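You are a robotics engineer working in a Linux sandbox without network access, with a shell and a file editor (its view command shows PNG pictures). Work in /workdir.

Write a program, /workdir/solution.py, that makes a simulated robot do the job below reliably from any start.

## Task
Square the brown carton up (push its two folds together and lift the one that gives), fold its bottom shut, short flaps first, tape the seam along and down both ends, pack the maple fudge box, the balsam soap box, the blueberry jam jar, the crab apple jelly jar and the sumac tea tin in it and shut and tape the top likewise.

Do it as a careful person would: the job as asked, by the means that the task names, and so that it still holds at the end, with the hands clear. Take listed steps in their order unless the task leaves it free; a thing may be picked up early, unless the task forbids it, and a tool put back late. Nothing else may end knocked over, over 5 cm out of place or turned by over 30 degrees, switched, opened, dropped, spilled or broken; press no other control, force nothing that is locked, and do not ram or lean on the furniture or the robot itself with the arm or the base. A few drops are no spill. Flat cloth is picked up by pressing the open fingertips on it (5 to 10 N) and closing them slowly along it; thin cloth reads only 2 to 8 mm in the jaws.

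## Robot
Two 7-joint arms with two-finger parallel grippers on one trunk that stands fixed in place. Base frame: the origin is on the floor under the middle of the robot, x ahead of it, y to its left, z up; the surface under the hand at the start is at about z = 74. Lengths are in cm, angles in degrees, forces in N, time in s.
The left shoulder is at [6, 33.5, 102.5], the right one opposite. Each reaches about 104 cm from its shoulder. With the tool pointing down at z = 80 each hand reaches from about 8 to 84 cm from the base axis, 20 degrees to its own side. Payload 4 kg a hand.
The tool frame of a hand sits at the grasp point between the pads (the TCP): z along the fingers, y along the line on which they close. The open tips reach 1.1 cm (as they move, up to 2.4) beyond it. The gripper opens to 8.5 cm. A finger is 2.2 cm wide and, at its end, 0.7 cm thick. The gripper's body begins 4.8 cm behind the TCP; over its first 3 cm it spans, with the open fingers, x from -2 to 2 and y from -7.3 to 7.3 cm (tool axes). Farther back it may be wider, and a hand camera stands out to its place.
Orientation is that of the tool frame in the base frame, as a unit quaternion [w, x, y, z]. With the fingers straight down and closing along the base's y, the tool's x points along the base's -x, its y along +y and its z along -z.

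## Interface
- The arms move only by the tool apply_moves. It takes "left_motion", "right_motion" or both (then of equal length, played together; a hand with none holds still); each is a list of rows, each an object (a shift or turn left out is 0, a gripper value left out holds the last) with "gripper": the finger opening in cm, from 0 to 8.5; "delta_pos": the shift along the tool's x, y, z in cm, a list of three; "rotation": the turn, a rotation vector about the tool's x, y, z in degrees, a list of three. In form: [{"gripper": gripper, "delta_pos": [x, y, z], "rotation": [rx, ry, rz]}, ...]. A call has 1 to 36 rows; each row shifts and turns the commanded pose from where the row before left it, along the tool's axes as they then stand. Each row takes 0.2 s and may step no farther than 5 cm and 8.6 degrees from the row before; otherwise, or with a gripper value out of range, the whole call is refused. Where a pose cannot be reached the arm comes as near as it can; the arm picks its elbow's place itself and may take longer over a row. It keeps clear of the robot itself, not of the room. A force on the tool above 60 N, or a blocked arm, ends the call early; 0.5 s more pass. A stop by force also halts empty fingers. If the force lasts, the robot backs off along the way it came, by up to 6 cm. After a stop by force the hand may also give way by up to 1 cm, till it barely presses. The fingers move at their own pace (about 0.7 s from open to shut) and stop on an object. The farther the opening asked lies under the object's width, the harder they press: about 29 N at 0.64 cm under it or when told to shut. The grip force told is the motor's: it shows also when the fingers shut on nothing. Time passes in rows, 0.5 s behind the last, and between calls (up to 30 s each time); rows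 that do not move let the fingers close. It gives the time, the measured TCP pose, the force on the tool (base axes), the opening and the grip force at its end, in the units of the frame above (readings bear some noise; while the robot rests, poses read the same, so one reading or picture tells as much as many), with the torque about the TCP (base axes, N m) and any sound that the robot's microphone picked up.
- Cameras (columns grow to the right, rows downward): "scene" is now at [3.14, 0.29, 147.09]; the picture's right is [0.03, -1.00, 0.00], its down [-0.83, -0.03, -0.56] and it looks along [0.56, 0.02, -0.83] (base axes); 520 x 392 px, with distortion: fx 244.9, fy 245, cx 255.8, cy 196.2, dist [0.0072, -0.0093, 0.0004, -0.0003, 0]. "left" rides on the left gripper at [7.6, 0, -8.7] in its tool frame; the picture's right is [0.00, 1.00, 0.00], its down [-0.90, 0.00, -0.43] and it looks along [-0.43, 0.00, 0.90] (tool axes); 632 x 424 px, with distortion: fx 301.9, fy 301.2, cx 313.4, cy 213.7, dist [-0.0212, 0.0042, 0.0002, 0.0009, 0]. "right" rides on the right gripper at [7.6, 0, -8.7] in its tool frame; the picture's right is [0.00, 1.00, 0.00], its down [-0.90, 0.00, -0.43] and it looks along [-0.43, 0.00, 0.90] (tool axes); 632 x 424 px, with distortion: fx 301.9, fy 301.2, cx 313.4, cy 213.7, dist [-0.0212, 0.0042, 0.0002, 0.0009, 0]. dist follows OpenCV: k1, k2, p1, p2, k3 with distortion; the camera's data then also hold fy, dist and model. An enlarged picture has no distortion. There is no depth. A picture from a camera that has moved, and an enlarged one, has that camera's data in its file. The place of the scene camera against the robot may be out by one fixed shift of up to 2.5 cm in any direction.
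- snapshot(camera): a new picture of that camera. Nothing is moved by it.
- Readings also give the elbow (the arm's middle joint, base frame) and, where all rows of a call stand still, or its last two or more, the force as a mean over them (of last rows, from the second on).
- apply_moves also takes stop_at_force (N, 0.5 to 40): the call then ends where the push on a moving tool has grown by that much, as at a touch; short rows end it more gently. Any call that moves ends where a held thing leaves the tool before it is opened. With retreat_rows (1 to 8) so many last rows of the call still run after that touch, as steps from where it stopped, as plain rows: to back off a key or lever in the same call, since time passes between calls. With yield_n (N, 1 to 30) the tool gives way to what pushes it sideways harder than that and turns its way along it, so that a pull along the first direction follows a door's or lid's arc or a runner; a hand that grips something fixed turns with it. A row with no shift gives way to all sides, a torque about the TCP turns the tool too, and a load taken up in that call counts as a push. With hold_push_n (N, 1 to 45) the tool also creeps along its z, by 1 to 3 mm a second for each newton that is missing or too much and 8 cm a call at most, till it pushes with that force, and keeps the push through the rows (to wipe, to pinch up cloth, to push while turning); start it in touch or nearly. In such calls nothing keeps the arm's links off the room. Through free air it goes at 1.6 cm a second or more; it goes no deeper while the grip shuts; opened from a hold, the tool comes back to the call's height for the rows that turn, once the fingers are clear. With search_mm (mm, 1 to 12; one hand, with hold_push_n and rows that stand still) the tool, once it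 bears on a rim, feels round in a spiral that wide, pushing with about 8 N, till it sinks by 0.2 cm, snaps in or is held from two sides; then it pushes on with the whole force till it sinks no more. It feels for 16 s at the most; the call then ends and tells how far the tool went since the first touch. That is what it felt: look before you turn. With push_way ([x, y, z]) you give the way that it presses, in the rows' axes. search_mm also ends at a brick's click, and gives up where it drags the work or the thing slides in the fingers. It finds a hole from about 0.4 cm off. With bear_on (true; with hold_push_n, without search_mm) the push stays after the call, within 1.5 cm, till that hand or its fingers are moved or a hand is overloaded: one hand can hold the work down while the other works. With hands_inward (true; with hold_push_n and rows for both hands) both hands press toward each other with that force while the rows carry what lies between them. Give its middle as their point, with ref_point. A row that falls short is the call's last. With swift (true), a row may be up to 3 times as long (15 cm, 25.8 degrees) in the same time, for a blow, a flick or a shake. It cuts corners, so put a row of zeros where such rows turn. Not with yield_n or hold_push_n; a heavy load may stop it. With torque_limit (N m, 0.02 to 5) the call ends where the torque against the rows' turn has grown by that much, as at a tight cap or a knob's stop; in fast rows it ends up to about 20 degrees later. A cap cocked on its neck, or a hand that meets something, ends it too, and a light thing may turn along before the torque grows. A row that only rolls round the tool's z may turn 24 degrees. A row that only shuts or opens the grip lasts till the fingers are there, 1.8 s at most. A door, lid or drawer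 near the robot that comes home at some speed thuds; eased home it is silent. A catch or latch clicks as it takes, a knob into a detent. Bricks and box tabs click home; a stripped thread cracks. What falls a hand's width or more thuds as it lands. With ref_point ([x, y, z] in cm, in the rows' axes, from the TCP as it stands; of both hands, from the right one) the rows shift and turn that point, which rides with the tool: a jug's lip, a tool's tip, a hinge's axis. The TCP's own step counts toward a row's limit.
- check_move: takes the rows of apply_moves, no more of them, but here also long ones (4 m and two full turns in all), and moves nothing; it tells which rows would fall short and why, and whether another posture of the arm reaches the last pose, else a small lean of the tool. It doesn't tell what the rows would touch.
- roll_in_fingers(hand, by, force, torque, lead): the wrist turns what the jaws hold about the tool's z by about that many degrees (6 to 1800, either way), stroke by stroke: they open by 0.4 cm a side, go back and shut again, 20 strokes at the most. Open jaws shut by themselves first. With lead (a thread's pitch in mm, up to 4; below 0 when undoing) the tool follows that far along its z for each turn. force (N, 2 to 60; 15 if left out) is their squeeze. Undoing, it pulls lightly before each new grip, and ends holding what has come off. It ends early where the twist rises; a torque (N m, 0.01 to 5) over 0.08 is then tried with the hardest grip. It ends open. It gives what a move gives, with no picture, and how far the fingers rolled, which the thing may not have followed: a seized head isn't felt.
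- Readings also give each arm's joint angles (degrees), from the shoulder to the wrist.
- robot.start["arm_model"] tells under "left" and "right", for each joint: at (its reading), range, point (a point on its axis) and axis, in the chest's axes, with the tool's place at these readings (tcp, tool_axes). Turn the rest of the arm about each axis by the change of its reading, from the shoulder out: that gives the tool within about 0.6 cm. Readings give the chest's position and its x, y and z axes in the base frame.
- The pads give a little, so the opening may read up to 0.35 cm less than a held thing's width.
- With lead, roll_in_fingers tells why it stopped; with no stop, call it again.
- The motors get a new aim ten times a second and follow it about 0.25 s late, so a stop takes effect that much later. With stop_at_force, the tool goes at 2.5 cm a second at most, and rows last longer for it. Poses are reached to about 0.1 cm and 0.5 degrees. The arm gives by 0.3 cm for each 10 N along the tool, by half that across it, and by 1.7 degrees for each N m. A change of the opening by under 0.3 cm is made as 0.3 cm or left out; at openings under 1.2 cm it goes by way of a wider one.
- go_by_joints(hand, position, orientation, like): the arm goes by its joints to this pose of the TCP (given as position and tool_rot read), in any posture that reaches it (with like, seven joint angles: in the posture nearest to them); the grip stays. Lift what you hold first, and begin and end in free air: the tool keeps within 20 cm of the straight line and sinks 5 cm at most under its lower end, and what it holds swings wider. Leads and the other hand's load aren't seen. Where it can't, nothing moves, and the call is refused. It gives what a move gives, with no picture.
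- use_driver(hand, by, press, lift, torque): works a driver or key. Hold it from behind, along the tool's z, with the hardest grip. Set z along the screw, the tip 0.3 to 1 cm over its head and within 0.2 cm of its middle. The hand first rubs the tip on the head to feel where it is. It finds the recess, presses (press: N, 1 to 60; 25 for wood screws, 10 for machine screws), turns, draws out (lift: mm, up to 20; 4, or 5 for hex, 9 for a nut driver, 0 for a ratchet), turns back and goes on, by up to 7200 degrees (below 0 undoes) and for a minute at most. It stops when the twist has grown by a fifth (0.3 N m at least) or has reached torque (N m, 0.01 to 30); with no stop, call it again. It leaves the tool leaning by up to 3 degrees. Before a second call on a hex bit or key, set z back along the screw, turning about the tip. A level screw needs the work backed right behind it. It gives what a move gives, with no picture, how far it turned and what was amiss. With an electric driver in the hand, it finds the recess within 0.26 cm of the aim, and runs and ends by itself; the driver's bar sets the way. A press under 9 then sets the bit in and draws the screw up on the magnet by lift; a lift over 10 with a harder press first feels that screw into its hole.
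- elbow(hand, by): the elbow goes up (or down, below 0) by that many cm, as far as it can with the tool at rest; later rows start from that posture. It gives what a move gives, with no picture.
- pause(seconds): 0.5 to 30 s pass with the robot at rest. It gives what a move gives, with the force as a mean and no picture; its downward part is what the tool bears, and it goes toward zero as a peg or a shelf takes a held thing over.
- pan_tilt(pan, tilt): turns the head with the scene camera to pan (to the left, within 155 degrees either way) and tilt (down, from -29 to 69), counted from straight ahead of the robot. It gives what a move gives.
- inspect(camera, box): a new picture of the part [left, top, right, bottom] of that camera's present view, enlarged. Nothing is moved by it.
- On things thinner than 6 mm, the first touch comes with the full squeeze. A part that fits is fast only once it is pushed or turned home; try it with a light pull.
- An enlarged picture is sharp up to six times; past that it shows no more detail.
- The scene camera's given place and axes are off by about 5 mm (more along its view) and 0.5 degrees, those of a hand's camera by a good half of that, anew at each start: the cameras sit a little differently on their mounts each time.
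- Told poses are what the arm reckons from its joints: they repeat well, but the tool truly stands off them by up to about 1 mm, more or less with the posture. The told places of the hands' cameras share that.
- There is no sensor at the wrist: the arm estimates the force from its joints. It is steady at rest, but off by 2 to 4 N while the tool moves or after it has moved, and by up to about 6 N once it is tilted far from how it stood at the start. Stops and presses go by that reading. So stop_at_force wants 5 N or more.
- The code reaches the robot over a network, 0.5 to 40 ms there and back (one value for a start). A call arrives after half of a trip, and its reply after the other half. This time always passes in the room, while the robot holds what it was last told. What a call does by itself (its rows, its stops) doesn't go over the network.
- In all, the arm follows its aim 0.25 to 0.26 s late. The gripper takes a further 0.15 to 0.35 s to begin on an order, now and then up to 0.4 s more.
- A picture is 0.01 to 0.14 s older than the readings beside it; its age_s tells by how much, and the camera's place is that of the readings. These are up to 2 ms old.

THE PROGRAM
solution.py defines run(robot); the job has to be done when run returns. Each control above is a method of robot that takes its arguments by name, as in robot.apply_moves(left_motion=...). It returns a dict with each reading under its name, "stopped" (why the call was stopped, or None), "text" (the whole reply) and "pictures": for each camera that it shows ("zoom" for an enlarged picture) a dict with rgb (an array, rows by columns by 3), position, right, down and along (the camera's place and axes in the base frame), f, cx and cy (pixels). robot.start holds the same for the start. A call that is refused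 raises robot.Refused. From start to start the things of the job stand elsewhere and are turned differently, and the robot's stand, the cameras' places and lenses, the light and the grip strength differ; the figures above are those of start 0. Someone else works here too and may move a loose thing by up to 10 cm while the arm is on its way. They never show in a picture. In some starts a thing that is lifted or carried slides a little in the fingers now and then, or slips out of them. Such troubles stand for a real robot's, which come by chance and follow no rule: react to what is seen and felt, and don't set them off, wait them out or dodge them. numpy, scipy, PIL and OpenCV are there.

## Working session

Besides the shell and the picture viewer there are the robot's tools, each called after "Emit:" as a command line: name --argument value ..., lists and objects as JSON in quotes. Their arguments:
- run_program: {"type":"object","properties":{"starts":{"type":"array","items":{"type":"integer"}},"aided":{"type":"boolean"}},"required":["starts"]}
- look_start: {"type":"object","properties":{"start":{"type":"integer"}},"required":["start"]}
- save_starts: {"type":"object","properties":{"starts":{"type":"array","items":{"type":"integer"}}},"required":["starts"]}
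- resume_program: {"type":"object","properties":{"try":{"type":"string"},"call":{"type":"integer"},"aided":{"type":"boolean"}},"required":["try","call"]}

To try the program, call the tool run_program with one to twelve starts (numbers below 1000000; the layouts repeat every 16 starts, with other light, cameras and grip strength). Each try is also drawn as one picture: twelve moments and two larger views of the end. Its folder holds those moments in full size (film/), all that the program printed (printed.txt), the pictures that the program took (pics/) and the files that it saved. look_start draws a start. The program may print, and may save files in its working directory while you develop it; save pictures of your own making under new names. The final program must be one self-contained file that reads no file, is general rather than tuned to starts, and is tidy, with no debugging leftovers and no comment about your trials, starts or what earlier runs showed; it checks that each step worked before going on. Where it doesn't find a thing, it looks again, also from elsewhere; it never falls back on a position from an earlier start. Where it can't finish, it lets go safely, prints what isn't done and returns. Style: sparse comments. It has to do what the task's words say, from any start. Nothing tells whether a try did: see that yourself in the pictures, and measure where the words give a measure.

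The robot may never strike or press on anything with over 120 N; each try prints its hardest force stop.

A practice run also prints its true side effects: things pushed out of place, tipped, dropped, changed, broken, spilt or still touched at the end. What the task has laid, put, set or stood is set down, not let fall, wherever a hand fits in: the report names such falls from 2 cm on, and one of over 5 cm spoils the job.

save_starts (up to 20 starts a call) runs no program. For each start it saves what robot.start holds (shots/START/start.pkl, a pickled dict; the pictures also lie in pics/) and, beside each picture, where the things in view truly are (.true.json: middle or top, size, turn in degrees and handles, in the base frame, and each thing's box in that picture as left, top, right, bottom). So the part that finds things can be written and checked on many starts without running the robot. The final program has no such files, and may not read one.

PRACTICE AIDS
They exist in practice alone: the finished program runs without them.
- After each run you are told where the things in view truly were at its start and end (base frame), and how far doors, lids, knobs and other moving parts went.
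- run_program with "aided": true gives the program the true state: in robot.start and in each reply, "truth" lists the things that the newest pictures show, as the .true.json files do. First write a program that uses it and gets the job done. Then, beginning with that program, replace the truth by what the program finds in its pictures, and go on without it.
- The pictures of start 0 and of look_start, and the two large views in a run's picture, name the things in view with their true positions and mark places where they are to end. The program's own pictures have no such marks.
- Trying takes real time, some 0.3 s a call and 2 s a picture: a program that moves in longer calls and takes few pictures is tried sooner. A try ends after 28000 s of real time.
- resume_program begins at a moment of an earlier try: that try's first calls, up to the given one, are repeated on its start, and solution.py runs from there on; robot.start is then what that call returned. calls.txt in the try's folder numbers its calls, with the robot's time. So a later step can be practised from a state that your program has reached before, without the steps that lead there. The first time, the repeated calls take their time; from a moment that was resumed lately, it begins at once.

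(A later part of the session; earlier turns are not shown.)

```bash
cd /workdir && cat src/a_kin.py src/b_hands.py
```

```text
"""Squares up a flat carton, shuts and tapes its bottom, packs five goods, shuts and tapes its top."""
import re

import cv2
import numpy as np
from scipy.optimize import least_squares
from scipy.spatial.transform import Rotation as Rot

A = np.array
X, Y, UP = np.eye(3)
HANDS = ('left', 'right')
SIDE = {'left': 1, 'right': -1}

TABLE = 74.0
# The carton: inside length and width, the height from flap hinge to flap hinge, the flaps and the card.
LONG, WIDE, TALL, FLAP, CARD = 24.0, 17.0, 10.2, 8.4, 0.33
HALF_LONG, HALF_WIDE = LONG / 2 + CARD, WIDE / 2 + CARD
ON_FLAPS, ON_BOTTOM = TABLE + FLAP + TALL + 0.1, TABLE + TALL + CARD / 2
# Length, width and height of the goods, in the order of packing.
GOODS = {'maple fudge box': (8.5, 5.0, 3.5), 'balsam soap box': (7.5, 4.8, 2.8), 'blueberry jam jar': (4.8, 4.8, 6.0),
         'crab apple jelly jar': (4.8, 4.8, 6.0), 'sumac tea tin': (5.1, 5.1, 6.2)}
# The tape gun, from the middle of its handle, x toward its nose and z up as it lies.
GUN_LEVEL = TABLE + 2.8
GUN_GRASP, GUN_HUB, GUN_ROLLER = A([4.6, 0, 0]), A([12.29, 2.62, 2.4]), A([22.94, -3.38, 0])
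# How far the tape goes down the end walls.
TAIL = 6.3


class Trouble(Exception):
    pass


class Miss(Trouble):
    """A trouble that has spoilt nothing, so that the step can be begun again."""


def sind(a):
    return np.sin(np.radians(a))


def cosd(a):
    return np.cos(np.radians(a))


def norm(v):
    return np.linalg.norm(v, axis=-1)


def unit(v):
    v = A(v, float)
    return v / norm(v)[..., None]


def wrap(a, period=360):
    return (a + period / 2) % period - period / 2


def rot(axis, deg):
    return Rot.from_rotvec(unit(axis) * np.radians(deg)).as_matrix()


def rotvec(R):
    return Rot.from_matrix(R).as_rotvec()


def frame(yaw):
    return A([cosd(yaw), sind(yaw), 0]), A([-sind(yaw), cosd(yaw), 0])


class Spot:
    """Where a thing stands: its middle c, its yaw, and its level axes s (ahead) and l (to the left)."""

    def __init__(self, c, yaw):
        self.c, self.yaw = A(c, float), float(yaw)
        self.s, self.l = frame(yaw)

    def at(self, s=0, l=0, z=0):
        return self.c + self.s * s + self.l * l + UP * z

    def local(self, p):
        return (A(p) - self.c) @ rot(UP, self.yaw)

    def toward(self, other, t):
        return Spot(self.c + (other.c - self.c) * t, self.yaw + (other.yaw - self.yaw) * t)

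    def near(self, other, cm, degrees):
        return norm((self.c - other.c)[:2]) < cm and abs(self.yaw - other.yaw) < degrees


def at_height(p, z):
    return A([p[0], p[1], z])


def tool(z, x):
    """Tool axes with the fingers along z and the camera's side toward x."""
    z = unit(z)
    x = unit(x - z * (x @ z))
    return np.column_stack([x, np.cross(z, x), z])


def leaning(toward, deg):
    """Fingers down, the wrist leaning to the side that the camera is on."""
    return tool(-UP * cosd(deg) - toward * sind(deg), toward)


def tip_reach(gap):
    return 2.38 - 1.25 * (gap / 8.5) ** 2.4


def touching(p, n, R, gap):
    """The pose in which the fingertips rest at p on a surface with the normal n."""
    return p + n * (1.1 * abs(R[:, 0] @ n) + (gap / 2 + 0.7) * abs(R[:, 1] @ n)) - R[:, 2] * tip_reach(gap), R


def shifted(pose, by):
    return pose[0] + by, pose[1]


def between(a, b, t):
    return a[0] + (b[0] - a[0]) * t, a[1] @ Rot.from_rotvec(rotvec(a[1].T @ b[1]) * t).as_matrix()


def steps(a, b, step, turn):
    n = max(norm(b[0] - a[0]) / step, np.degrees(norm(rotvec(a[1].T @ b[1]))) / turn)
    return max(1, int(np.ceil(n - 1e-6)))


def densify(poses, step=6, turn=14):
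    out = [poses[0]]
    for a, b in zip(poses, poses[1:]):
        n = steps(a, b, step, turn)
        out += [between(a, b, (k + 1) / n) for k in range(n)]
    return out


class Arm:
    """Kinematics of one arm in the base frame, for many postures (rows of q, in radians) at once."""

    def __init__(self, start, hand):
        model = start['arm_model'][hand]
        chest, axes = A(start['chest position']), A(start['chest axes']).T
        self.side = SIDE[hand]
        self.at = np.radians(model['at'])
        self.low, self.high = np.radians(model['range']).T
        self.point = A(model['point']) @ axes.T + chest
        self.axis = unit(model['axis']) @ axes.T
        self.tcp = axes @ model['tcp'] + chest
        self.axes = axes @ A(model['tool_axes']).T
        self.cross = [np.cross(np.eye(3), a) for a in self.axis]

    def forward(self, q):
        R, t = np.tile(np.eye(3), (len(q), 1, 1)), np.zeros((len(q), 3))
        points, axes = np.empty((2, len(q), 7, 3))
        for i, angle in enumerate((q - self.at).T[:, :, None, None]):
            points[:, i], axes[:, i] = R @ self.point[i] + t, R @ self.axis[i]
            K = self.cross[i]
            R = R @ (np.eye(3) + np.sin(angle) * K + (1 - np.cos(angle)) * (K @ K))
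            t = points[:, i] - R @ self.point[i]
        return R @ self.tcp + t, R @ self.axes, points, axes

    def solve(self, pose, q, rounds):
        for _ in range(rounds):
            p, R, points, axes = self.forward(q)
            miss = np.hstack([(pose[0] - p) / 30, rotvec(pose[1] @ R.transpose(0, 2, 1))])
            size = norm(miss)
            if size.max() < 4e-3:
                break
            J = np.concatenate([np.cross(axes, p[:, None] - points) / 30, axes], axis=2)
            miss *= np.minimum(1, 0.5 / (size + 1e-9))[:, None]
            gain = np.linalg.solve(J.transpose(0, 2, 1) @ J + 2e-3 * np.eye(6), miss[..., None])
            q = np.clip(q + (J @ gain)[..., 0], self.low, self.high)
        return q, size < 1e-2

    def strain(self, q):
        """Grows near the joints' ends, the table, the robot's middle and a stretched wrist."""
        _, _, points, _ = self.forward(q)
        room = np.degrees(np.minimum(q - self.low, self.high - q))
        elbow, wrist = points[:, 3], points[:, 5]
        cost = 4 * np.sum(np.maximum(0, 1 - room / [25, 25, 25, 15, 25, 20, 25]) ** 2, axis=1)
        cost += 6 * np.maximum(0, 1 - room.min(axis=1) / 5)
        cost += (np.maximum(0, 112 - elbow[:, 2]) / 12) ** 2
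        cost += (np.maximum(0, 34 - self.side * elbow[:, 1]) / 14) ** 2
        cost += (np.maximum(0, 22 - norm(wrist[:, :2])) / 5) ** 2
        cost += np.maximum(0, 1 - np.abs(np.degrees(q[:, 5])) / 20) ** 2 * 2
        return cost + 0.05 * (q[:, 2] ** 2 + q[:, 4] ** 2) + 0.5 * (q[:, 1] < 0)

    def follow(self, poses, q):
        """The worst strain on the way through the poses, for each first posture."""
        worst = np.zeros(len(q))
        live = np.arange(len(q))
        for pose in densify(poses):
            q, ok = self.solve(pose, q, 6)
            worst[live[~ok]] = np.inf
            q, live = q[ok], live[ok]
            if not len(q):
                break
            worst[live] = np.maximum(worst[live], self.strain(q))
        return worst

    def postures(self, pose):
        seeds = [[q1, 40, q3, 80, q5, q6, 0] for q1 in (-70, -35, 0, 35, 70) for q3 in (-70, -35, 0, 35, 70)
                 for q5, q6 in ((0, 70), (80, 60), (-80, 60), (0, -50), (80, -60), (-80, -60))]
        q = np.radians(seeds)
        _, R, _, axes = self.forward(q)
        spin = np.arctan2(np.sum(np.cross(R[..., 0], pose[1][:, 0]) * axes[:, 6], axis=1), R[..., 0] @ pose[1][:, 0])
        q[:, 6] = np.clip(spin, self.low[6], self.high[6])
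        q, ok = self.solve(pose, q, 30)
        q = q[ok]
        return q[np.unique(np.round(q / 0.3), axis=0, return_index=True)[1]]


# Balls round a hand: x, y, z in tool axes and the radius.
HAND_BALLS = A([[0, 0, 0.5, 2], [0, 4, -0.3, 1.9], [0, -4, -0.3, 1.9], [0, 4.6, -5, 2.9], [0, -4.6, -5, 2.9],
                [0, 0, -11, 4.2], [8.2, 0, -9.8, 2.6], [4.5, 2, -15, 3.6], [4.5, -2, -15, 3.6],
                [-4.4, 0, -10, 2.3], [0, 0, -19, 4.5], [0, 0, -25, 4.7]])
BALL_RADII = np.r_[HAND_BALLS[:, 3], 5, 4.7, 4.7, 4.7, 6, 5, 5]
POSTS = (((6, 33.5), 107, 6), ((6, -33.5), 107, 6), ((0, 0), 150, 5))


class Hands:
    """Moves the hands through poses (position, axes) in the base frame, round the blocks that stand in the room."""

    def __init__(self, robot):
        self.robot = robot
        self.now = robot.start
        self.arm = {h: Arm(robot.start, h) for h in HANDS}
        self.aim = {h: self.pose(h) for h in HANDS}
        self.blocks = {}
        self.heard = ''
        self.random = np.random.default_rng(0)

    def pose(self, hand):
        w, x, y, z = self.now[hand + '_tool_rot']
        return A(self.now[hand + '_position']), Rot.from_quat([x, y, z, w]).as_matrix()

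    def force(self, hand):
        return A(self.now[hand + '_force'])

    def torque(self, hand):
        return A(self.now[hand + '_torque'])

    def gap(self, hand):
        return self.now[hand + '_finger_gap']

    def holds(self, hand):
        return self.now[hand + '_grip_force'] > 4 and self.gap(hand) > 0.15

    def joints(self, hand):
        return np.radians(self.now[hand + '_joint angles'])

    def take(self, reply):
        self.now = reply
        self.heard += str(reply.get('heard') or '')

    def settle(self, *hands):
        self.aim.update({h: self.pose(h) for h in hands})

    def move(self, step=3.5, turn=8.0, grip=None, rest=0, laden=False, **options):
        """left and right are a pose or equally long lists of poses. False if the move was cut short."""
        paths = {h: options.pop(h) for h in HANDS if h in options}
        paths = {h: [p] if isinstance(p, tuple) else list(p) for h, p in paths.items()}
        grip = grip or {}
        dense = {h: [self.aim[h]] for h in HANDS if h in paths or h in grip}
        for i in range(max(map(len, paths.values()), default=0)):
            legs = {h: (dense[h][-1], paths[h][i] if h in paths else dense[h][-1]) for h in dense}
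            n = max(steps(a, b, step, turn) for a, b in legs.values())
            for h, (a, b) in legs.items():
                dense[h] += [between(a, b, (k + 1) / n) for k in range(n)]
        todo = {h: poses[1:] + poses[-1:] * rest for h, poses in dense.items()}
        first = next(iter(todo))
        false_alarms = 0
        while todo[first]:
            rows = {}
            for h in todo:
                poses = [self.aim[h]] + todo[h][:36]
                rows[h + '_motion'] = [{'delta_pos': (a[1].T @ (b[0] - a[0])).tolist(),
                                        'rotation': np.degrees(rotvec(a[1].T @ b[1])).tolist()}
                                       for a, b in zip(poses, poses[1:])]
                if h in grip:
                    rows[h + '_motion'][0]['gripper'] = float(grip[h])
            self.take(self.robot.apply_moves(**rows, **options))
            stopped = self.now['stopped']
            if not stopped and not any('out of reach' in key for key in self.now):
                self.aim.update({h: todo[h][:36][-1] for h in todo})
                todo = {h: todo[h][36:] for h in todo}
                continue
            self.settle(*(HANDS if stopped else todo))
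            false_alarms += 1
            if laden or 'left the tool' not in (stopped or '') or false_alarms > 4:
                return False
            # Letting go of what a hand only pressed on counts as losing it: carry on from the row reached.
            row = int(re.search(r'row (\d+)', stopped + ' row 1').group(1)) - 1
            todo = {h: todo[h][min(row, len(todo[h]) - 1):] for h in todo}
            n = max(steps(self.aim[h], todo[h][0], step, turn) for h in todo)
            todo = {h: [between(self.aim[h], todo[h][0], k / n) for k in range(1, n)] + todo[h] for h in todo}
        return True

    def go(self, **how):
        if not self.move(**how):
            raise Trouble('a move was cut short: %s' % (self.now['stopped'] or 'out of reach'))

    def grip(self, **gaps):
        self.move(grip=gaps, rest=1)

    def bear(self, hand, newtons):
        """Presses straight down and keeps pressing. Gives the height of the TCP."""
        way = self.aim[hand][1].T @ -UP
        self.move(**{hand: self.aim[hand]}, rest=5, hold_push_n=newtons, bear_on=True, push_way=way.tolist())
        self.settle(hand)
        return self.pose(hand)[0][2]

    def lift_off(self, hand, by=2.5):
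        self.go(**{hand: shifted(self.pose(hand), UP * by)}, step=0.8)
        self.settle(hand)

    def feel_down(self, hand, way):
        """Follows the way down until what the hand holds rests on something; a touch has to repeat to count."""
        touched = np.inf
        while True:
            rest = [pose for pose in way[:-1] if pose[0][2] < self.aim[hand][0][2] - 0.1] + way[-1:]
            through = self.move(**{hand: rest}, step=1.2, stop_at_force=7, laden=True)
            height = self.pose(hand)[0][2] - way[-1][0][2]
            if through or not self.holds(hand) or not 1.3 < height < touched - 0.8:
                return height
            touched = height

    def back_off(self, *hands):
        self.settle(*hands)
        for hand in hands:
            if self.gap(hand) < 1:
                self.grip(**{hand: 2.5})
            p, R = self.aim[hand]
            if p[2] < 102:
                back = p - R[:, 2] * 2
                self.move(**{hand: [(back, R), (at_height(back, min(104, p[2] + 12)), R)]}, step=2)
        self.park(*hands)

    def balls(self, hand, q):
        p, R, points, _ = self.arm[hand].forward(q)
        shoulder, elbow, wrist = points[:, 1], points[:, 3], points[:, 5]
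        links = [wrist + (elbow - wrist) * t for t in (0, 0.25, 0.5, 0.75, 1)]
        links += [elbow + (shoulder - elbow) * t for t in (0.25, 0.5)]
        hand_balls = p[:, None] + HAND_BALLS[:, :3] @ R.transpose(0, 2, 1)
        return np.concatenate([hand_balls, np.stack(links, axis=1)], axis=1)

    def from_blocks(self, p, only=None):
        gaps = [np.full(np.shape(p)[:-1], 99.0)]
        for centre, axes, half in (block for name, block in self.blocks.items() if only in (None, name)):
            out = np.abs((p - centre) @ axes) - half
            gaps.append(norm(np.maximum(out, 0)) + np.minimum(out.max(axis=-1), 0))
        return np.min(gaps, axis=0)

    def clearance(self, hand, q):
        balls = self.balls(hand, q)
        gaps = [balls[..., 2] - TABLE - 6.5, self.from_blocks(balls)]
        for foot, top, radius in POSTS:
            gap = np.hypot(norm(balls[..., :2] - foot), np.maximum(balls[..., 2] - top, 0)) - radius
            gap[:, -2:] = 99
            gaps.append(gap)
        other = HANDS[1 - HANDS.index(hand)]
        others = self.balls(other, self.joints(other)[None])[0]
        gaps.append((norm(balls[:, :, None] - others) - BALL_RADII).min(axis=-1))
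        return (np.min(gaps, axis=0) - BALL_RADII).min(axis=-1)

    def rate(self, hand, poses):
        """The postures at the first pose from which all the poses can be reached, and their costs, best first."""
        arm, now = self.arm[hand], self.joints(hand)[None]
        near, ok = arm.solve(poses[0], now, 30)
        q = np.vstack([near[ok], arm.postures(poses[0])])
        if not len(q):
            return q, np.empty(0)
        cost = arm.follow(poses, q) + 0.06 * np.abs(q - now).sum(axis=1)
        order = np.argsort(cost)[:np.isfinite(cost).sum()]
        return q[order], cost[order]

    def cost(self, hand, poses):
        return min(self.rate(hand, poses)[1], default=np.inf)

    def route(self, hand, goal, direct):
        """Postures to go through by the joints, or None."""
        arm, start = self.arm[hand], self.joints(hand)
        at_start, at_goal = self.clearance(hand, A([start, goal]))
        t = np.linspace(0, 1, 25)

        def free(a, b, at_a, at_b):
            a, b = np.broadcast_arrays(np.atleast_2d(a), np.atleast_2d(b))
            q = a[:, None] + (b - a)[:, None] * t[:, None]
            wanted = np.minimum(3, np.minimum(at_a - 0.4 + 6 * t, at_b - 0.4 + 6 * (1 - t)))
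            return (self.clearance(hand, q.reshape(-1, 7)).reshape(len(q), -1) >= wanted).all(axis=1)

        if direct and free(start, goal, at_start, at_goal)[0]:
            return [goal]
        for spread in (0.15, 0.3, 0.5, 0.8):
            vias = start + (goal - start) * self.random.uniform(0, 1, (120, 1))
            vias = np.clip(vias + self.random.normal(0, spread, vias.shape), arm.low + 0.1, arm.high - 0.1)
            vias = vias[self.clearance(hand, vias) > 4]
            if len(vias):
                vias = vias[free(start, vias, at_start, 9)]
            if len(vias):
                vias = vias[free(vias, goal, 9, at_goal)]
            if len(vias):
                return [vias[np.argmin(norm(vias - start) + norm(vias - goal))], goal]
        return None

    def swing(self, hand, q, pose=None):
        p, R = pose or (part[0] for part in self.arm[hand].forward(q[None])[:2])
        x, y, z, w = Rot.from_matrix(R).as_quat().tolist()
        self.take(self.robot.go_by_joints(hand=hand, position=p.tolist(), orientation=[w, x, y, z],
                                          like=np.degrees(q).tolist()))
        self.settle(hand)
        if self.now['stopped']:
            raise Trouble('the %s arm met something on its way' % hand)

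    def straight(self, hand, poses, strain):
        """A clear way in straight lines to the first pose that strains the arm little more, or None."""
        arm, start, goal = self.arm[hand], self.aim[hand], poses[0]
        for level in (0, 100, 106):
            vias = [(at_height(p, max(level, p[2])), R) for p, R in (between(start, goal, t) for t in (0.15, 0.85))]
            way = densify([start] + vias * (level > 0) + [goal], 4.5, 8.4)
            q = [self.joints(hand)[None]]
            for pose in way[1:]:
                step, ok = arm.solve(pose, q[-1], 6)
                if not ok[0]:
                    break
                q.append(step)
            else:
                q = np.vstack(q)
                room, row = self.clearance(hand, q), np.arange(len(q))
                wanted = np.minimum(3, np.minimum(room[0] + row / 2, room[-1] + row[::-1] / 2) - 0.7)
                if (room >= wanted).all() and arm.strain(q[1:]).max() < max(3, arm.strain(q[:1])[0]) \
                        and arm.follow(poses, q[-1:])[0] < strain + 0.5:
                    return way[1:]
        return None

    def travel(self, hand, poses, gap=None):
        """Takes an empty hand to the first pose, in a posture from which it can go on through the others."""
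        if gap is not None and abs(gap - self.gap(hand)) > 0.3:
            self.grip(**{hand: gap})
        goals, costs = self.rate(hand, poses)
        way = len(goals) and self.straight(hand, poses, costs[0])
        if way and self.move(**{hand: way}, step=4.6, turn=8.5):
            return
        if way and self.now['stopped']:
            raise Trouble('the %s arm met something on its way' % hand)
        for attempt, goal in enumerate(np.repeat(goals[:4], 2, axis=0)):
            route = self.route(hand, goal, direct=attempt % 2 == 0)
            try:
                for i, b in enumerate(route or []):
                    a = self.joints(hand)
                    n = max(1, int(np.ceil(np.max(np.abs(b - a) / np.radians([50] * 4 + [70, 60, 200])))))
                    for k in range(1, n + 1):
                        self.swing(hand, a + (b - a) * k / n, poses[0] if (i, k) == (len(route) - 1, n) else None)
            except self.robot.Refused:
                continue
            if route:
                return
        raise Trouble('the %s hand finds no way to its work' % hand)

    def park(self, *hands):
        for hand in hands:
            p = A([34, SIDE[hand] * 45, 103.0])
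            if norm(self.pose(hand)[0] - p) > 2:
                x = self.aim[hand][1][:, 0]
                self.travel(hand, [(p, leaning(unit(at_height(x, 0) - 0.3 * X), 0))])
```

```bash
cd /workdir && cat src/c_eyes.py
```

```text
def prism(outline, low, high):
    return A([[x, y, z] for x, y in outline for z in (low, high)])


def oblong(half_s, half_l, s=0.0):
    return [(s + a * half_s, b * half_l) for a in (-1, 1) for b in (-1, 1)]


def circle(radius, centre=(0, 0)):
    return [(centre[0] + radius * cosd(a), centre[1] + radius * sind(a)) for a in range(0, 360, 12)]


def over(value, level, width):
    return np.clip((value - level) / width + 0.5, 0, 1)


# A shape is its tint, the corners of its convex parts of that tint, and further outlines that show as edges.
def good_shape(name, on_card=False):
    length, width, height = GOODS[name]
    tint = ('cream', 'green', 'purple', 'red', 'other')[list(GOODS).index(name)]
    if 'jar' in name:
        return tint, [prism(circle(2.1), height - 1.3, height)], []
    if 'tin' in name and on_card:
        return 'grey', [prism(circle(width / 2), height - 1, height)], []
    base = circle(width / 2) if length == width else oblong(length / 2, width / 2)
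    body, top = prism(base, 0, height), prism(base, height, height)
    return (tint, [top], [body]) if tint == 'cream' else (tint, [body], [top])


def carton_shape(half_s, half_l, low, high, shear):
    return 'card', [prism([(s + l * sind(shear), l) for s, l in oblong(half_s - 0.08, half_l)], low, high)], []


FLAT_SHAPE = 'card', [A([[s, l, z] for s in (-13.5, 13.5) for l, z in (
    (20.2, 0), (20.2, 0.75), (3.5, 1.4), (-3.5, 0), (-20.2, 0.65), (-20.2, 1.4))])], []
GUN_SHAPE = 'red', [prism(oblong(6.35, 1.05), -1.2, 1.2), prism(circle(3.55, GUN_HUB), 2.4, 2.4)], []
LEAFLET_SHAPE = 'other', [A([[s, l, z] for l in (-21, 21) for s, z in ((0, 0), (19.3, 26.5))])], []


class View:
    """A picture with its camera; colours are taken relative to the grey of the table."""

    def __init__(self, picture, shift=0.0, turn=0.0):
        self.position = rot(UP, turn) @ picture['position'] + shift
        self.axes = rot(UP, turn) @ np.column_stack([picture['right'], picture['down'], picture['along']])
        self.focal = A([picture['f'], picture.get('fy', picture['f'])])
        self.centre = A([picture['cx'], picture['cy']])
        self.dist = picture.get('dist', np.zeros(5))
        logs = np.log(cv2.GaussianBlur(picture['rgb'].astype(np.float32), (0, 0), 0.8) + 8)
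        self.size = A(logs.shape[1::-1])
        table = self.project(A([[[x, y, TABLE] for x in range(35, 67)] for y in range(-75, 37)]))
        pixels = self.sample(logs, table)[self.shows(table)]
        grey = pixels[(np.ptp(pixels, axis=1) < 0.32) & (np.abs(pixels.mean(axis=1) - 4.85) < 0.7)]
        self.tone = logs - (np.median(grey, axis=0) if len(grey) > 50 else np.float32(5))
        r, g, b = self.tone.transpose(2, 0, 1)
        bright, warm, green = (r + g + b) / 3, r - b, g - (r + b) / 2
        lit = over(logs.max(axis=2), 3.9, 0.3)
        self.tints = {'card': lit * over(warm, 0.3, 0.3) * over(green, -0.15, 0.1),
                      'red': lit * over(-green, 0.1, 0.12) * over(warm, 0.17, 0.14) * over(r - g - 2.5 * (g - b), 0, 0.2),
                      'purple': lit * over(-green, 0.14, 0.16) * over(-warm - 0.3 * green, -0.05, 0.1),
                      'green': lit * over(green, 0.08, 0.1) * over(g - r, 0.02, 0.06),
                      'cream': over(bright + warm, 0.22, 0.2) * over(-np.hypot(warm, 2 * green), -0.4, 0.1),
                      'grey': over(-warm, -0.25, 0.2) * over(bright, -0.8, 0.3),
                      'other': np.maximum(over(np.hypot(warm, 2 * green), 0.14, 0.14), over(bright, 0.17, 0.15)),
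                      'table': (np.hypot(warm, 2 * green) < 0.12) * over(-np.abs(bright), -0.3, 0.1)}

    def project(self, p):
        d = (p - self.position) @ self.axes
        x, y = np.moveaxis(d[..., :2] / np.maximum(d[..., 2:], 1), -1, 0)
        k1, k2, p1, p2, _ = self.dist
        rr = np.minimum(x * x + y * y, 3)
        k = 1 + rr * (k1 + rr * k2)
        bent = x * k + 2 * p1 * x * y + p2 * (rr + 2 * x * x), y * k + 2 * p2 * x * y + p1 * (rr + 2 * y * y)
        return (np.stack(bent, axis=-1) * self.focal + self.centre).astype(np.float32)

    def shows(self, pixels):
        return np.all((pixels > 2) & (pixels < self.size - 3), axis=-1)

    def sample(self, image, pixels):
        return cv2.remap(image, pixels.astype(np.float32), None, cv2.INTER_LINEAR, borderMode=cv2.BORDER_REPLICATE)

    def outline(self, corners, spot, count):
        """Points on the outline of a convex part as seen from here, and its outward normals in the picture."""
        pixels = self.project(spot.c + corners @ rot(UP, spot.yaw).T)
        ring = cv2.convexHull(pixels, returnPoints=False)[:, 0]
        sides = pixels[np.roll(ring, -1)] - pixels[ring]
        ends = np.r_[0, np.cumsum(norm(sides))]
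        marks = (np.arange(count) + 0.5) / count * ends[-1]
        side = np.searchsorted(ends, marks) - 1
        part = (marks - ends[side]) / norm(sides)[side]
        points = corners[ring[side]] + (corners[np.roll(ring, -1)[side]] - corners[ring[side]]) * part[:, None]
        return points, unit(sides[side])[:, ::-1] * [1, -1]

    def match(self, shape, spot, shifts, turn, blur):
        """How well the shape's outline parts its tint from the rest, for the spot turned and shifted; up to 1."""
        tint, parts, edges = shape
        spot = Spot(spot.c, spot.yaw + turn)
        apart = max(1.6, blur * self.focal[0] / norm(spot.c - self.position))
        score = 0
        for i, corners in enumerate(parts + edges):
            points, normals = self.outline(corners, spot, 120 if tint == 'card' else 48)
            pixels = self.project(spot.c + points @ rot(UP, spot.yaw).T + shifts[:, None])
            inner, outer = pixels - normals * apart, pixels + normals * apart
            step = norm(self.sample(self.tone, inner) - self.sample(self.tone, outer))
            step = step / (step + 0.25)
            if i < len(parts):
                inner, outer = self.sample(self.tints[tint], inner), self.sample(self.tints[tint], outer)
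                step = 0.7 * (inner - outer) + 0.5 * step * np.maximum(inner, 0.3)
            score = score + (step * self.shows(pixels)).mean(axis=-1) * (1 if i < len(parts) else 0.5)
        return score / (len(parts) + 0.5 * len(edges))


def fit(views, shape, seeds, reach, swing, allowed=None, depth=0.0):
    """The spot within reach and swing of a seed where the shape matches best, and its score.

    With depth, the shape may also move that far along the line of sight.
    """
    size = max(np.ptp(np.vstack(shape[1]), axis=0)[:2]) / 2
    first = min(max(1.0, size / 8), max(reach, 0.5) / 2)

    def search(spot, step, n, turns, deep):
        ray = unit(spot.c - views[0].position)
        grid = np.arange(-n, n + 1) * step
        shifts = A([[x, y, 0] for x in grid for y in grid])[:, None] + np.outer(np.unique([-deep, 0, deep]), ray)
        shifts = shifts.reshape(-1, 3)
        scores = A([sum(view.match(shape, spot, shifts, turn, 0.75 * step) for view in views) for turn in turns])
        if allowed:
            scores = scores - 9 * ~allowed(spot.c + shifts)
        i, k = np.unravel_index(np.argmax(scores), scores.shape)
        return scores[i, k], Spot(spot.c + shifts[k], spot.yaw + turns[i])

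    turn = min(swing, np.degrees(1.2 * first / size))
    turns = np.arange(-np.ceil(swing / turn), np.ceil(swing / turn) + 1) * turn if swing else [0]
    coarse = sorted((search(seed, first, int(np.ceil(reach / first)), turns, 0) for seed in seeds), key=lambda f: -f[0])
    fine = []
    for _, spot in coarse[:5]:
        for scale in 0.65 ** np.arange(1, 10):
            turns = np.unique(np.arange(-2, 3) * turn * scale)
            score, spot = search(spot, first * scale, 2, turns, depth * scale)
        fine.append((spot, score))
    return max(fine, key=lambda f: f[1])


def tiles(xs, ys, z=TABLE, yaw=0):
    return [Spot([x, y, z], yaw) for x in xs for y in ys]


def border(views, inward, nearest, farthest, span):
    """The table's border that faces against the yaw inward, as a spot on it whose s points onto the table."""
    depths = np.arange(nearest - 3, farthest + 3, 0.5)
    found = []
    for turn in range(-6, 7):
        line = Spot([0, 0, TABLE], inward + turn)
        grid = line.c + depths[:, None, None] * line.s + np.arange(*span)[:, None] * line.l
        table = np.max([view.sample(view.tints['table'].astype(np.float32), pixels) * view.shows(pixels)
                        for view in views for pixels in [view.project(grid)]], axis=0).mean(axis=1)
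        rise = np.convolve(table, [1, 2, 2, 2, 0, -2, -2, -2, -1], 'valid')
        found.append((rise.max(), Spot(line.at(depths[rise.argmax() + 4]), line.yaw)))
    return max(found, key=lambda f: f[0])[1]


class Eyes:
    """Finds things by their shapes. What it cannot find, it gives as None."""

    def __init__(self, robot, hands):
        self.robot, self.hands = robot, hands
        self.shift = {camera: np.zeros(3) for camera in HANDS + ('scene',)}
        self.turn, self.pan = 0.0, None

    def face(self, pan):
        if pan != self.pan:
            self.pan = pan
            self.robot.pan_tilt(pan=pan, tilt=57)
            self.wide()

    def seek(self, look, what):
        """Looks again with the head turned where the first look fails."""
        for pan in (-5, 12, -22):
            self.face(pan)
            found = look()
            if found:
                break
        self.face(-5)
        if not found:
            raise Trouble(what + ' is not to be seen')
        return found

    def from_hand(self, hand):
        return View(self.robot.snapshot(camera=hand)['pictures'][hand], self.hands.pose(hand)[1] @ self.shift[hand])

    def wide(self):
        self.picture = self.robot.snapshot(camera='scene')['pictures']['scene']
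        return View(self.picture, self.shift['scene'], self.turn)

    def close_up(self, spot, half_s, half_l, top):
        view = View(self.picture, self.shift['scene'], self.turn)
        corners = at_height(spot.c, 0) + prism(oblong(half_s, half_l), TABLE, top) @ rot(UP, spot.yaw).T
        pixels = view.project(corners)
        low = np.clip(pixels.min(axis=0), 0, view.size - 60)
        high = np.clip(pixels.max(axis=0), low + 60, view.size)
        reply = self.robot.inspect(camera='scene', box=[int(v) for v in (*low, *high)])
        return View(reply['pictures']['zoom'], self.shift['scene'], self.turn)

    @staticmethod
    def sure(found, least=0.35):
        return found[0] if found[1] > least else None

    def flat_from_above(self, depth=0.0):
        spot, _ = fit([self.wide()], FLAT_SHAPE, tiles(range(30, 71, 12), range(-40, 9, 12)), 6, 35)
        return self.sure(fit([self.close_up(spot, 18, 25, TABLE)], FLAT_SHAPE, [spot], 1.5, 2, depth=depth))

    def measure_hand_camera(self, hand, flat):
        """Rolling the hand by half a turn reverses what its camera is off by. Gives the carton's true place."""
        hands = self.hands
        side = flat.l * SIDE[hand]
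        options = []
        for lean in (5, 20, 35):
            z = -UP * cosd(lean) - side * sind(lean)
            for way in (1, -1):
                for end in (1, -1):
                    R = tool(z, end * flat.s)
                    poses = [(flat.c + S @ [3, 0, -29], S) for a in range(0, 181, 20) for S in [R @ rot(UP, way * a)]]
                    room = min((hands.from_blocks(p + HAND_BALLS[:, :3] @ R.T) - HAND_BALLS[:, 3]).min() for p, R in poses)
                    options.append((hands.cost(hand, poses) + lean / 20 + max(0, 3 - room), poses))
        poses = min(options, key=lambda option: option[0])[1]
        hands.travel(hand, poses, gap=8.5)
        self.shift[hand] = np.zeros(3)
        rows, seen = [], []
        for i in range(2):
            if i:
                hands.go(**{hand: poses[1:]}, turn=8.5)
            seen.append(self.sure(fit([self.from_hand(hand)], FLAT_SHAPE, [flat], 4, 4, depth=0.8), 0.3))
            rows.append(np.column_stack([X, Y, -hands.pose(hand)[1]]))
        hands.park(hand)
        if None in seen:
            return None
        x, y, *shift = np.linalg.lstsq(np.vstack(rows), np.hstack([s.c - UP * TABLE for s in seen]), rcond=None)[0]
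        self.shift[hand] = A(shift)
        return Spot([x, y, TABLE], (seen[0].yaw + seen[1].yaw) / 2)

    def measure_cameras(self):
        """All the cameras sit a little off their told places. The flat carton shows by how much."""
        self.shift['scene'], self.turn = np.zeros(3), 0.0
        before = self.flat_from_above(2.2)
        if not before:
            return None
        left, right = (self.measure_hand_camera(h, Spot(at_height(before.c, TABLE), before.yaw)) for h in HANDS)
        after = self.flat_from_above(2.2)
        if not (left and right and after and after.near(before, 0.5, 1) and left.near(right, 0.7, 2)):
            return None
        flat, seen = left.toward(right, 0.5), before.toward(after, 0.5)
        self.turn = flat.yaw - seen.yaw
        self.shift['scene'] = flat.c - rot(UP, self.turn) @ seen.c
        return flat

    def leaflet(self):
        return self.sure(fit([self.wide()], LEAFLET_SHAPE, tiles(range(58, 95, 12), range(-40, 21, 12)), 6, 25), 0.3)

    def borders(self, things):
        views = [self.wide(), self.from_hand('left')]
        x, y = A([spot.c[:2] for spot in things]).T
        return border(views, 0, 10, x.min(), (-40, 35)), border(views, -90, -75, -y.max(), (20, 70))

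    def goods(self, names):
        """What the head does not see, the left hand looks for from above."""
        found = dict.fromkeys(names)
        for place in (None, (40, 25), (55, 5), (35, 0)):
            missing = sorted((name for name in names if not found[name]), key=lambda name: 'tin' in name)
            if missing and place:
                self.hands.travel('left', [(A([*place, 106.0]), leaning(-X, 0))], gap=8.5)
            if missing:
                view = self.from_hand('left') if place else self.close_up(Spot([46, 15, TABLE], 0), 32, 32, TABLE + 6)
            for name in missing:
                found[name] = self.find_good(view, name, tiles(range(20, 78, 10), range(-12, 50, 10)), 5, found)
        if not all(found.values()):
            raise Trouble('the %s is not to be seen' % next(name for name in names if not found[name]))
        return found

    def find_good(self, view, name, seeds, reach, others):
        def allowed(p):
            gaps = [norm((p - spot.c)[:, :2]) - 4.5 for other, spot in others.items() if spot and other != name]
            return np.min(gaps + [self.hands.from_blocks(p)], axis=0) > 0

        return self.sure(fit([view], good_shape(name), seeds, reach, 90 * ('box' in name), allowed), 0.54)

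    def good(self, name, goods):
        prior = goods[name]
        seeds = [Spot(prior.at(s, l), prior.yaw) for s in (-8, 0, 8) for l in (-8, 0, 8)]
        found = self.find_good(self.from_hand('left'), name, seeds, 4, goods)
        return found and Spot(found.c, prior.yaw + wrap(found.yaw - prior.yaw, 180))

    def between_fingers(self, name, prior):
        return self.sure(fit([self.from_hand('left')], good_shape(name), [prior], 4, 10 * ('box' in name)), 0.5)

    def in_carton(self, name, box):
        def allowed(p):
            return np.all(np.abs(box.local(p)[:, :2]) < [LONG / 2 - 1.5, WIDE / 2 - 1.5], axis=1)

        seeds = [Spot(at_height(box.at(s, l), TABLE + 0.5), box.yaw) for s in (-7, 0, 7) for l in (-3.5, 3.5)]
        view = self.from_hand('left')
        return self.sure(fit([view], good_shape(name, True), seeds, 3.5, 90 * ('box' in name), allowed), 0.45)

    def flat(self, prior):
        views = [self.from_hand(hand) for hand in HANDS]
        return self.sure(fit(views, FLAT_SHAPE, [prior], 3, 5), 0.6)

    def gun_from_above(self):
        seeds = tiles(range(24, 65, 10), range(-80, -34, 10), GUN_LEVEL)
        return self.sure(fit([self.wide(), self.from_hand('right')], GUN_SHAPE, seeds, 5, 50), 0.6)

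    def gun(self, prior):
        return self.sure(fit([self.from_hand('right')], GUN_SHAPE, [prior], 4, 12), 0.55)

    def carton(self, prior, half_s, half_l, top):
        low, high = TABLE - prior.c[2], top - prior.c[2]
        shapes = [carton_shape(half_s, half_l, low, high, shear) for shear in range(-6, 7, 2)]
        spot, _ = fit([self.close_up(prior, half_s + 13, half_l + 13, top)], shapes[3], [prior], 12, 35)
        view = self.close_up(spot, half_s + 4, half_l + 4, top)
        return self.sure(max((fit([view], shape, [spot], 1.5, 3) for shape in shapes), key=lambda f: f[1]), 0.4)

    def gun_in_hand(self):
        """The hub's shift in the gun's axes and its turn about the closing line, from the dark ring round it."""
        view, (p, R) = self.from_hand('right'), self.hands.pose('right')
        axes = R @ leaning(X, 0).T
        view.position, view.axes = (view.position - p) @ axes + GUN_GRASP - GUN_HUB, axes.T @ view.axes
        ring = A([[cosd(a), sind(a), 0] for a in range(0, 360, 4)])

        def pixels(slip, points):
            return view.project(slip[:3] + points @ rot(Y, slip[3]).T)

        def red_inside(slip):
            inner, outer = (pixels(slip, ring[None] * radius) for radius in (3.35, 3.85))
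            red = view.tints['red']
            return np.mean((view.sample(red, inner) - view.sample(red, outer)) * view.shows(outer))

        slip = max((A([x, 0, z, turn]) for x in np.arange(-1.5, 3.5, 0.25) for z in np.arange(-3.5, 2, 0.25)
                    for turn in (-10, 5, 20)), key=red_inside)
        dark = cv2.morphologyEx(view.tone.max(axis=2), cv2.MORPH_BLACKHAT, np.ones((19, 19), np.uint8))
        for span in (0.5, 0.3, 0.15):
            across = pixels(slip, ring[:, None] * np.linspace(3.6 - span, 3.6 + span, 61)[:, None])
            depth = view.sample(dark, across) * view.shows(across).all(axis=1)[:, None]
            seen = depth.max(axis=1) > 0.3
            if seen.sum() < 20:
                return None
            weight = np.maximum(depth - 0.6 * depth.max(axis=1, keepdims=True), 0)[seen, :, None]
            marks, points = (across[seen] * weight).sum(axis=1) / weight.sum(axis=1), ring[seen] * 3.6
            normals = unit(pixels(slip, points @ rot(UP, 1)) - pixels(slip, points))[:, ::-1] * [1, -1]

            def misses(slip):
                return np.r_[((pixels(slip, points) - marks) * normals).sum(axis=1), slip[1]]

            def slopes(slip):
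                return A([(misses(slip + d) - misses(slip)) / d.max() for d in np.diag([0.02, 0.02, 0.02, 0.3])]).T

            slip = least_squares(misses, slip, slopes, loss='soft_l1', x_scale=[1, 1, 1, 10]).x
        return slip * [1, 0, 1, 1] if np.median(np.abs(misses(slip))) < 1 else None
```

```bash
cd /workdir && cat src/dev_run.py src/dev_check.py b.py lg; ls runs/049_start64 runs/049_start64/film; cat runs/049_start64/printed.txt | tail -20
```

```text
import base64, json, pickle, sys, time, traceback
LOG = open('log.txt', 'w')
TT = {}
CALLS = [0]


def log(*a):
    print(*a, file=LOG, flush=True)


def keep(kind, r, T=None):
    for cam, pic in r['pictures'].items():
        pic = dict(pic)
        pic['png'] = cv2.imencode('.png', pic.pop('rgb')[..., ::-1])[1].tobytes()
        with open('data.pkl', 'ab') as f:
            pickle.dump({'kind': kind, 'cam': cam, 'call': CALLS[0], 'pic': pic, 'truth': r.get('truth'),
                         'now': {k: v for k, v in r.items() if k not in ('pictures', 'truth', 'text')}}, f)


def brief(truth):
    T = {t['name'].replace('brown carton ', ''): t for t in truth or []}
    c = T.get('brown carton')
    ab = lambda n: ''.join(w[0] for w in n.split())
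    return (('%s %s/%s ' % (c['centre'], round(c['yaw']), c['tilt']) if c else '') +
            ' '.join('%s=%.0f' % (ab(n), t['now']) for n, t in sorted(T.items()) if 'now' in t and ('lap' in n or n == 'left wall')))


class Counted:
    def __init__(self, robot):
        self._r, self.start, self.Refused, self.step = robot, robot.start, robot.Refused, -1

    def __getattr__(self, name):
        f = getattr(self._r, name)

        def call(**kw):
            CALLS[0] += 1
            where = [fr for fr in traceback.extract_stack()[:-1] if fr.name not in ('move', 'go', 'swing', 'grip', 'bear', 'lift_off', 'roll', 'travel', 'see', 'park', 'carry_gun', 'runs')][-1]
            try:
                r = f(**kw)
            except self.Refused as e:
                log(CALLS[0], name, 'REFUSED', str(e)[:150])
                raise
            if r.get('truth'):
                TT.update({t['name']: dict(t, call=CALLS[0]) for t in r['truth']})
            if name in ('snapshot', 'inspect'):
                keep([fr.name for fr in traceback.extract_stack()[:-1] if fr.name not in ('wide', 'close_up', 'from_hand', '<listcomp>')][-1], r)
                return r
            hs = [h for h in HANDS if h + '_motion' in kw or kw.get('hand') == h]
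            text = ' '.join('%s%s F%s g%.1f/%.0f' % (h[0], np.round(r[h + '_position'], 1).tolist(), np.round(r[h + '_force']).astype(int).tolist(), r[h + '_finger_gap'], r[h + '_grip_force']) for h in hs).replace(', ', ',')
            log(CALLS[0], 't%.0f' % r.get('time_s', 0), '%s:%d' % (where.name, where.lineno), name[:4], text, r.get('stopped') or '', r.get('heard') or '',
                *[k for k in r if 'reach' in k], *(['q%s' % np.round(r[h + '_joint angles']).astype(int).tolist() for h in hs] if name != 'apply_moves' or any('reach' in k for k in r) else []), *(['like%s' % np.round(kw['like']).astype(int).tolist()] if 'like' in kw and np.abs(A(kw['like']) - r[hs[0] + '_joint angles']).max() > 8 else []), brief(r.get('truth')) if not hs or (self.step in TRUTH) else '')
            if name == 'apply_moves' and self.step in SNAP:
                CALLS[0] += 1
                s = self._r.inspect(camera='scene', box=BOX) if BOX else self._r.snapshot(camera='scene')
                log('   ', CALLS[0], brief(s.get('truth')))
            return r
        return call


def run(robot):
    robot = Counted(robot)
    job = Job(robot)
    if STATE:
        st = pickle.loads(base64.b64decode(STATE))
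        CALLS[0] = st['calls']
        fix = lambda v: Spot(*v[1:]) if isinstance(v, tuple) and len(v) and isinstance(v[0], str) and v[0] == 'Spot' else {k: fix(x) for k, x in v.items()} if isinstance(v, dict) else tuple(map(fix, v)) if isinstance(v, tuple) else v
        job.__dict__.update(fix(st['job'])); job.eyes.__dict__.update(fix(st['eyes']))
        job.hands.blocks, job.hands.aim = st['blocks'], st['aim']
    for i, (name, step) in enumerate(job.steps()):
        if not FIRST <= i <= LAST:
            continue
        robot.step = i
        flat = lambda v: ('Spot', v.c, v.yaw) if isinstance(v, Spot) else {k: flat(x) for k, x in v.items()} if isinstance(v, dict) else tuple(map(flat, v)) if isinstance(v, tuple) else v
        part = lambda o: flat({k: v for k, v in o.__dict__.items() if k not in ('hands', 'eyes', 'robot')})
        pickle.dump({'calls': CALLS[0], 'job': part(job), 'eyes': part(job.eyes), 'blocks': job.hands.blocks, 'aim': job.hands.aim}, open('state%d.pkl' % i, 'wb'))
        log('=== step', i, name, 'after call', CALLS[0])
        try:
            job.do(step) if hasattr(job, 'do') else step()
        except (Trouble, robot.Refused) as trouble:
            print('Stopped in step', i, name, ':', trouble, 'line', traceback.extract_tb(sys.exc_info()[2])[-2].lineno, 'call', CALLS[0])
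            log('STOP', trouble)
            robot.snapshot(camera='scene')
            job.let_go()
            break
    else:
        i += 1
        pickle.dump({'calls': CALLS[0], 'job': part(job), 'eyes': part(job.eyes), 'blocks': job.hands.blocks, 'aim': job.hands.aim}, open('state%d.pkl' % (LAST + 1), 'wb'))
        print('done; calls', CALLS[0], 'cpu %.0f' % time.process_time())
    robot.snapshot(camera='scene')


def tspot(n, z=TABLE):
    T = TT
    if n not in T:
        return None
    t = T[n]
    if n == 'brown carton' and z == TABLE:
        f = Spot(at_height(t['centre'], TABLE), t['yaw'] + 90); return Spot(f.at(l=-8.5), f.yaw)
    if n == 'brown carton':
        g = lambda k: A(T[n + k]['centre']) if n + k in T and T[n + k]['call'] >= t['call'] - 2 else None
        f, yaw = g(''), t['yaw']
        if g(' back wall') is not None:
            return Spot(at_height((f + g(' back wall')) / 2, z), yaw)
        for k in (' left wall', ' right wall', ' left top flap', ' right top flap'):
            if g(k) is not None:
                s = frame(yaw)[0]
                return Spot(at_height(g(k) - s * 12 * np.sign((g(k) - f) @ s), z), yaw)
        return None
    if n == 'red tape gun':
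        g = Spot(at_height(t['centre'], GUN_LEVEL), t['yaw']); return Spot(g.at(-8.9, -1.67), g.yaw)
    return Spot(at_height(t['centre'], TABLE), t['yaw'])


SCORE = [0]
_fit = fit


def fit(*a, **k):
    r = _fit(*a, **k); SCORE[0] = r[1]
    return r


def report(what, n, found, z=TABLE):
    t = tspot(n, z)
    if not found or not t:
        return log('EYE', CALLS[0], what, found and (found.c.round(1).tolist(), round(found.yaw)), 'score %.2f' % SCORE[0])
    log('EYE', CALLS[0], what, found.c[:2].round(1).tolist(), round(found.yaw), 'err', (-found.local(t.c)).round(2).tolist(),
        '%.1f' % (wrap(found.yaw - t.yaw, 180) if 'jar' not in n and 'tin' not in n else 0), 'score %.2f' % SCORE[0])


def checked(method, thing):
    f = getattr(Eyes, method)

    def call(self, *a, **k):
        r = f(self, *a, **k)
        if method == 'find_good':
            report('good ' + a[1][:5], a[1], r)
        elif method in ('between_fingers', 'in_carton'):
            report(method + ' ' + a[0][:5], a[0], r)
        elif method == 'carton':
            report(method, thing, r, a[0].c[2]) if a[1] < 13 else log('EYE', CALLS[0], 'tube', r and ((r.c - a[0].c).round(1).tolist(), round(r.yaw - a[0].yaw, 1)), 'score %.2f' % SCORE[0])
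        elif thing:
            report(method, thing, r)
        else:
            log('EYE', CALLS[0], method, [(x.c.round(1).tolist(), round(x.yaw)) for x in r] if isinstance(r, tuple) else
                (r.c.round(1).tolist(), round(r.yaw)) if isinstance(r, Spot) else r if r is None else np.round(r, 2), 'score %.2f' % SCORE[0])
        if method == 'measure_cameras':
            log('EYE shifts', {k: v.round(2).tolist() for k, v in self.shift.items()}, round(self.turn, 2))
        return r
    setattr(Eyes, method, call)


for _m, _t in (('flat_from_above', 'brown carton'), ('measure_hand_camera', 'brown carton'), ('measure_cameras', 'brown carton'), ('flat', 'brown carton'),
               ('carton', 'brown carton'), ('find_good', ''), ('gun', 'red tape gun'), ('gun_from_above', 'red tape gun'), ('leaflet', ''), ('borders', ''), ('gun_in_hand', ''), ('between_fingers', ''), ('in_carton', '')):
    checked(_m, _t)
#!/usr/bin/env python3
"""b.py [final] [eyes=dev|real] [from=RUN:STEP] [last=N] [snap=1,2] [box=l,t,r,b]"""
import sys,glob,pickle,base64,ast
o=dict(a.split('=') if '=' in a else (a,1) for a in sys.argv[1:])
rd=lambda f:open('src/'+f).read()
if 'final' in o: s=rd('a_kin.py')+rd('b_hands.py')+rd('c_eyes.py')+rd('d_job.py')
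else:
    e=rd('dev_eyes.py') if o.get('eyes','real')=='dev' else rd('c_eyes.py')+rd('dev_check.py')
    s=rd('a_kin.py')+rd('b_hands.py')+e+rd('d_job.py')+rd('dev_run.py')
    state,first=None,0
    if 'from' in o:
        run,first=o['from'].split(':'); first=int(first); d=sorted(glob.glob(f'runs/{run}*'))[-1]
        raw=open(f'{d}/state{first}.pkl','rb').read(); state=base64.b64encode(raw).decode()
        print('resume',d,'call',pickle.loads(raw)['calls'])
    ints=lambda k:[int(x) for x in o[k].split(',')] if k in o else []
    s+=f"\n\nSTATE={state!r}\nFIRST,LAST={first},{int(o.get('last',99))}\nSNAP={ints('snap')}\nTRUTH={ints('truth')}\nBOX={ints('box')}\n"
ast.parse(s); open('solution.py','w').write(s)
#!/bin/bash
# lg RUN_START from to [width]
awk -v a=$2 -v b=$3 '{n=($1=="EYE")?$2:$1} n+0>=a && n+0<=b' runs/$1*/log.txt | sed 's/, /,/g; s/ appl / /; s/the commanded pose is now.*//; s/the held thing left the tool/LEFT/' | cut -c1-${4:-130}
runs/049_start64:
calls.txt
data.pkl
film
film.png
log.txt
pics
printed.txt
solution.py
state0.pkl
state1.pkl
state10.pkl
state2.pkl
state3.pkl
state4.pkl
state5.pkl
state6.pkl
state7.pkl
state8.pkl
state9.pkl

runs/049_start64/film:
00_0s.png
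01_38s.png
02_60s.png
03_120s.png
04_172s.png
05_263s.png
06_380s.png
07_554s.png
08_656s.png
09_821s.png
10_968s.png
11_1036s.png
Stopped in step 10 taping the top : the tape does not take line 1620 call 506
```

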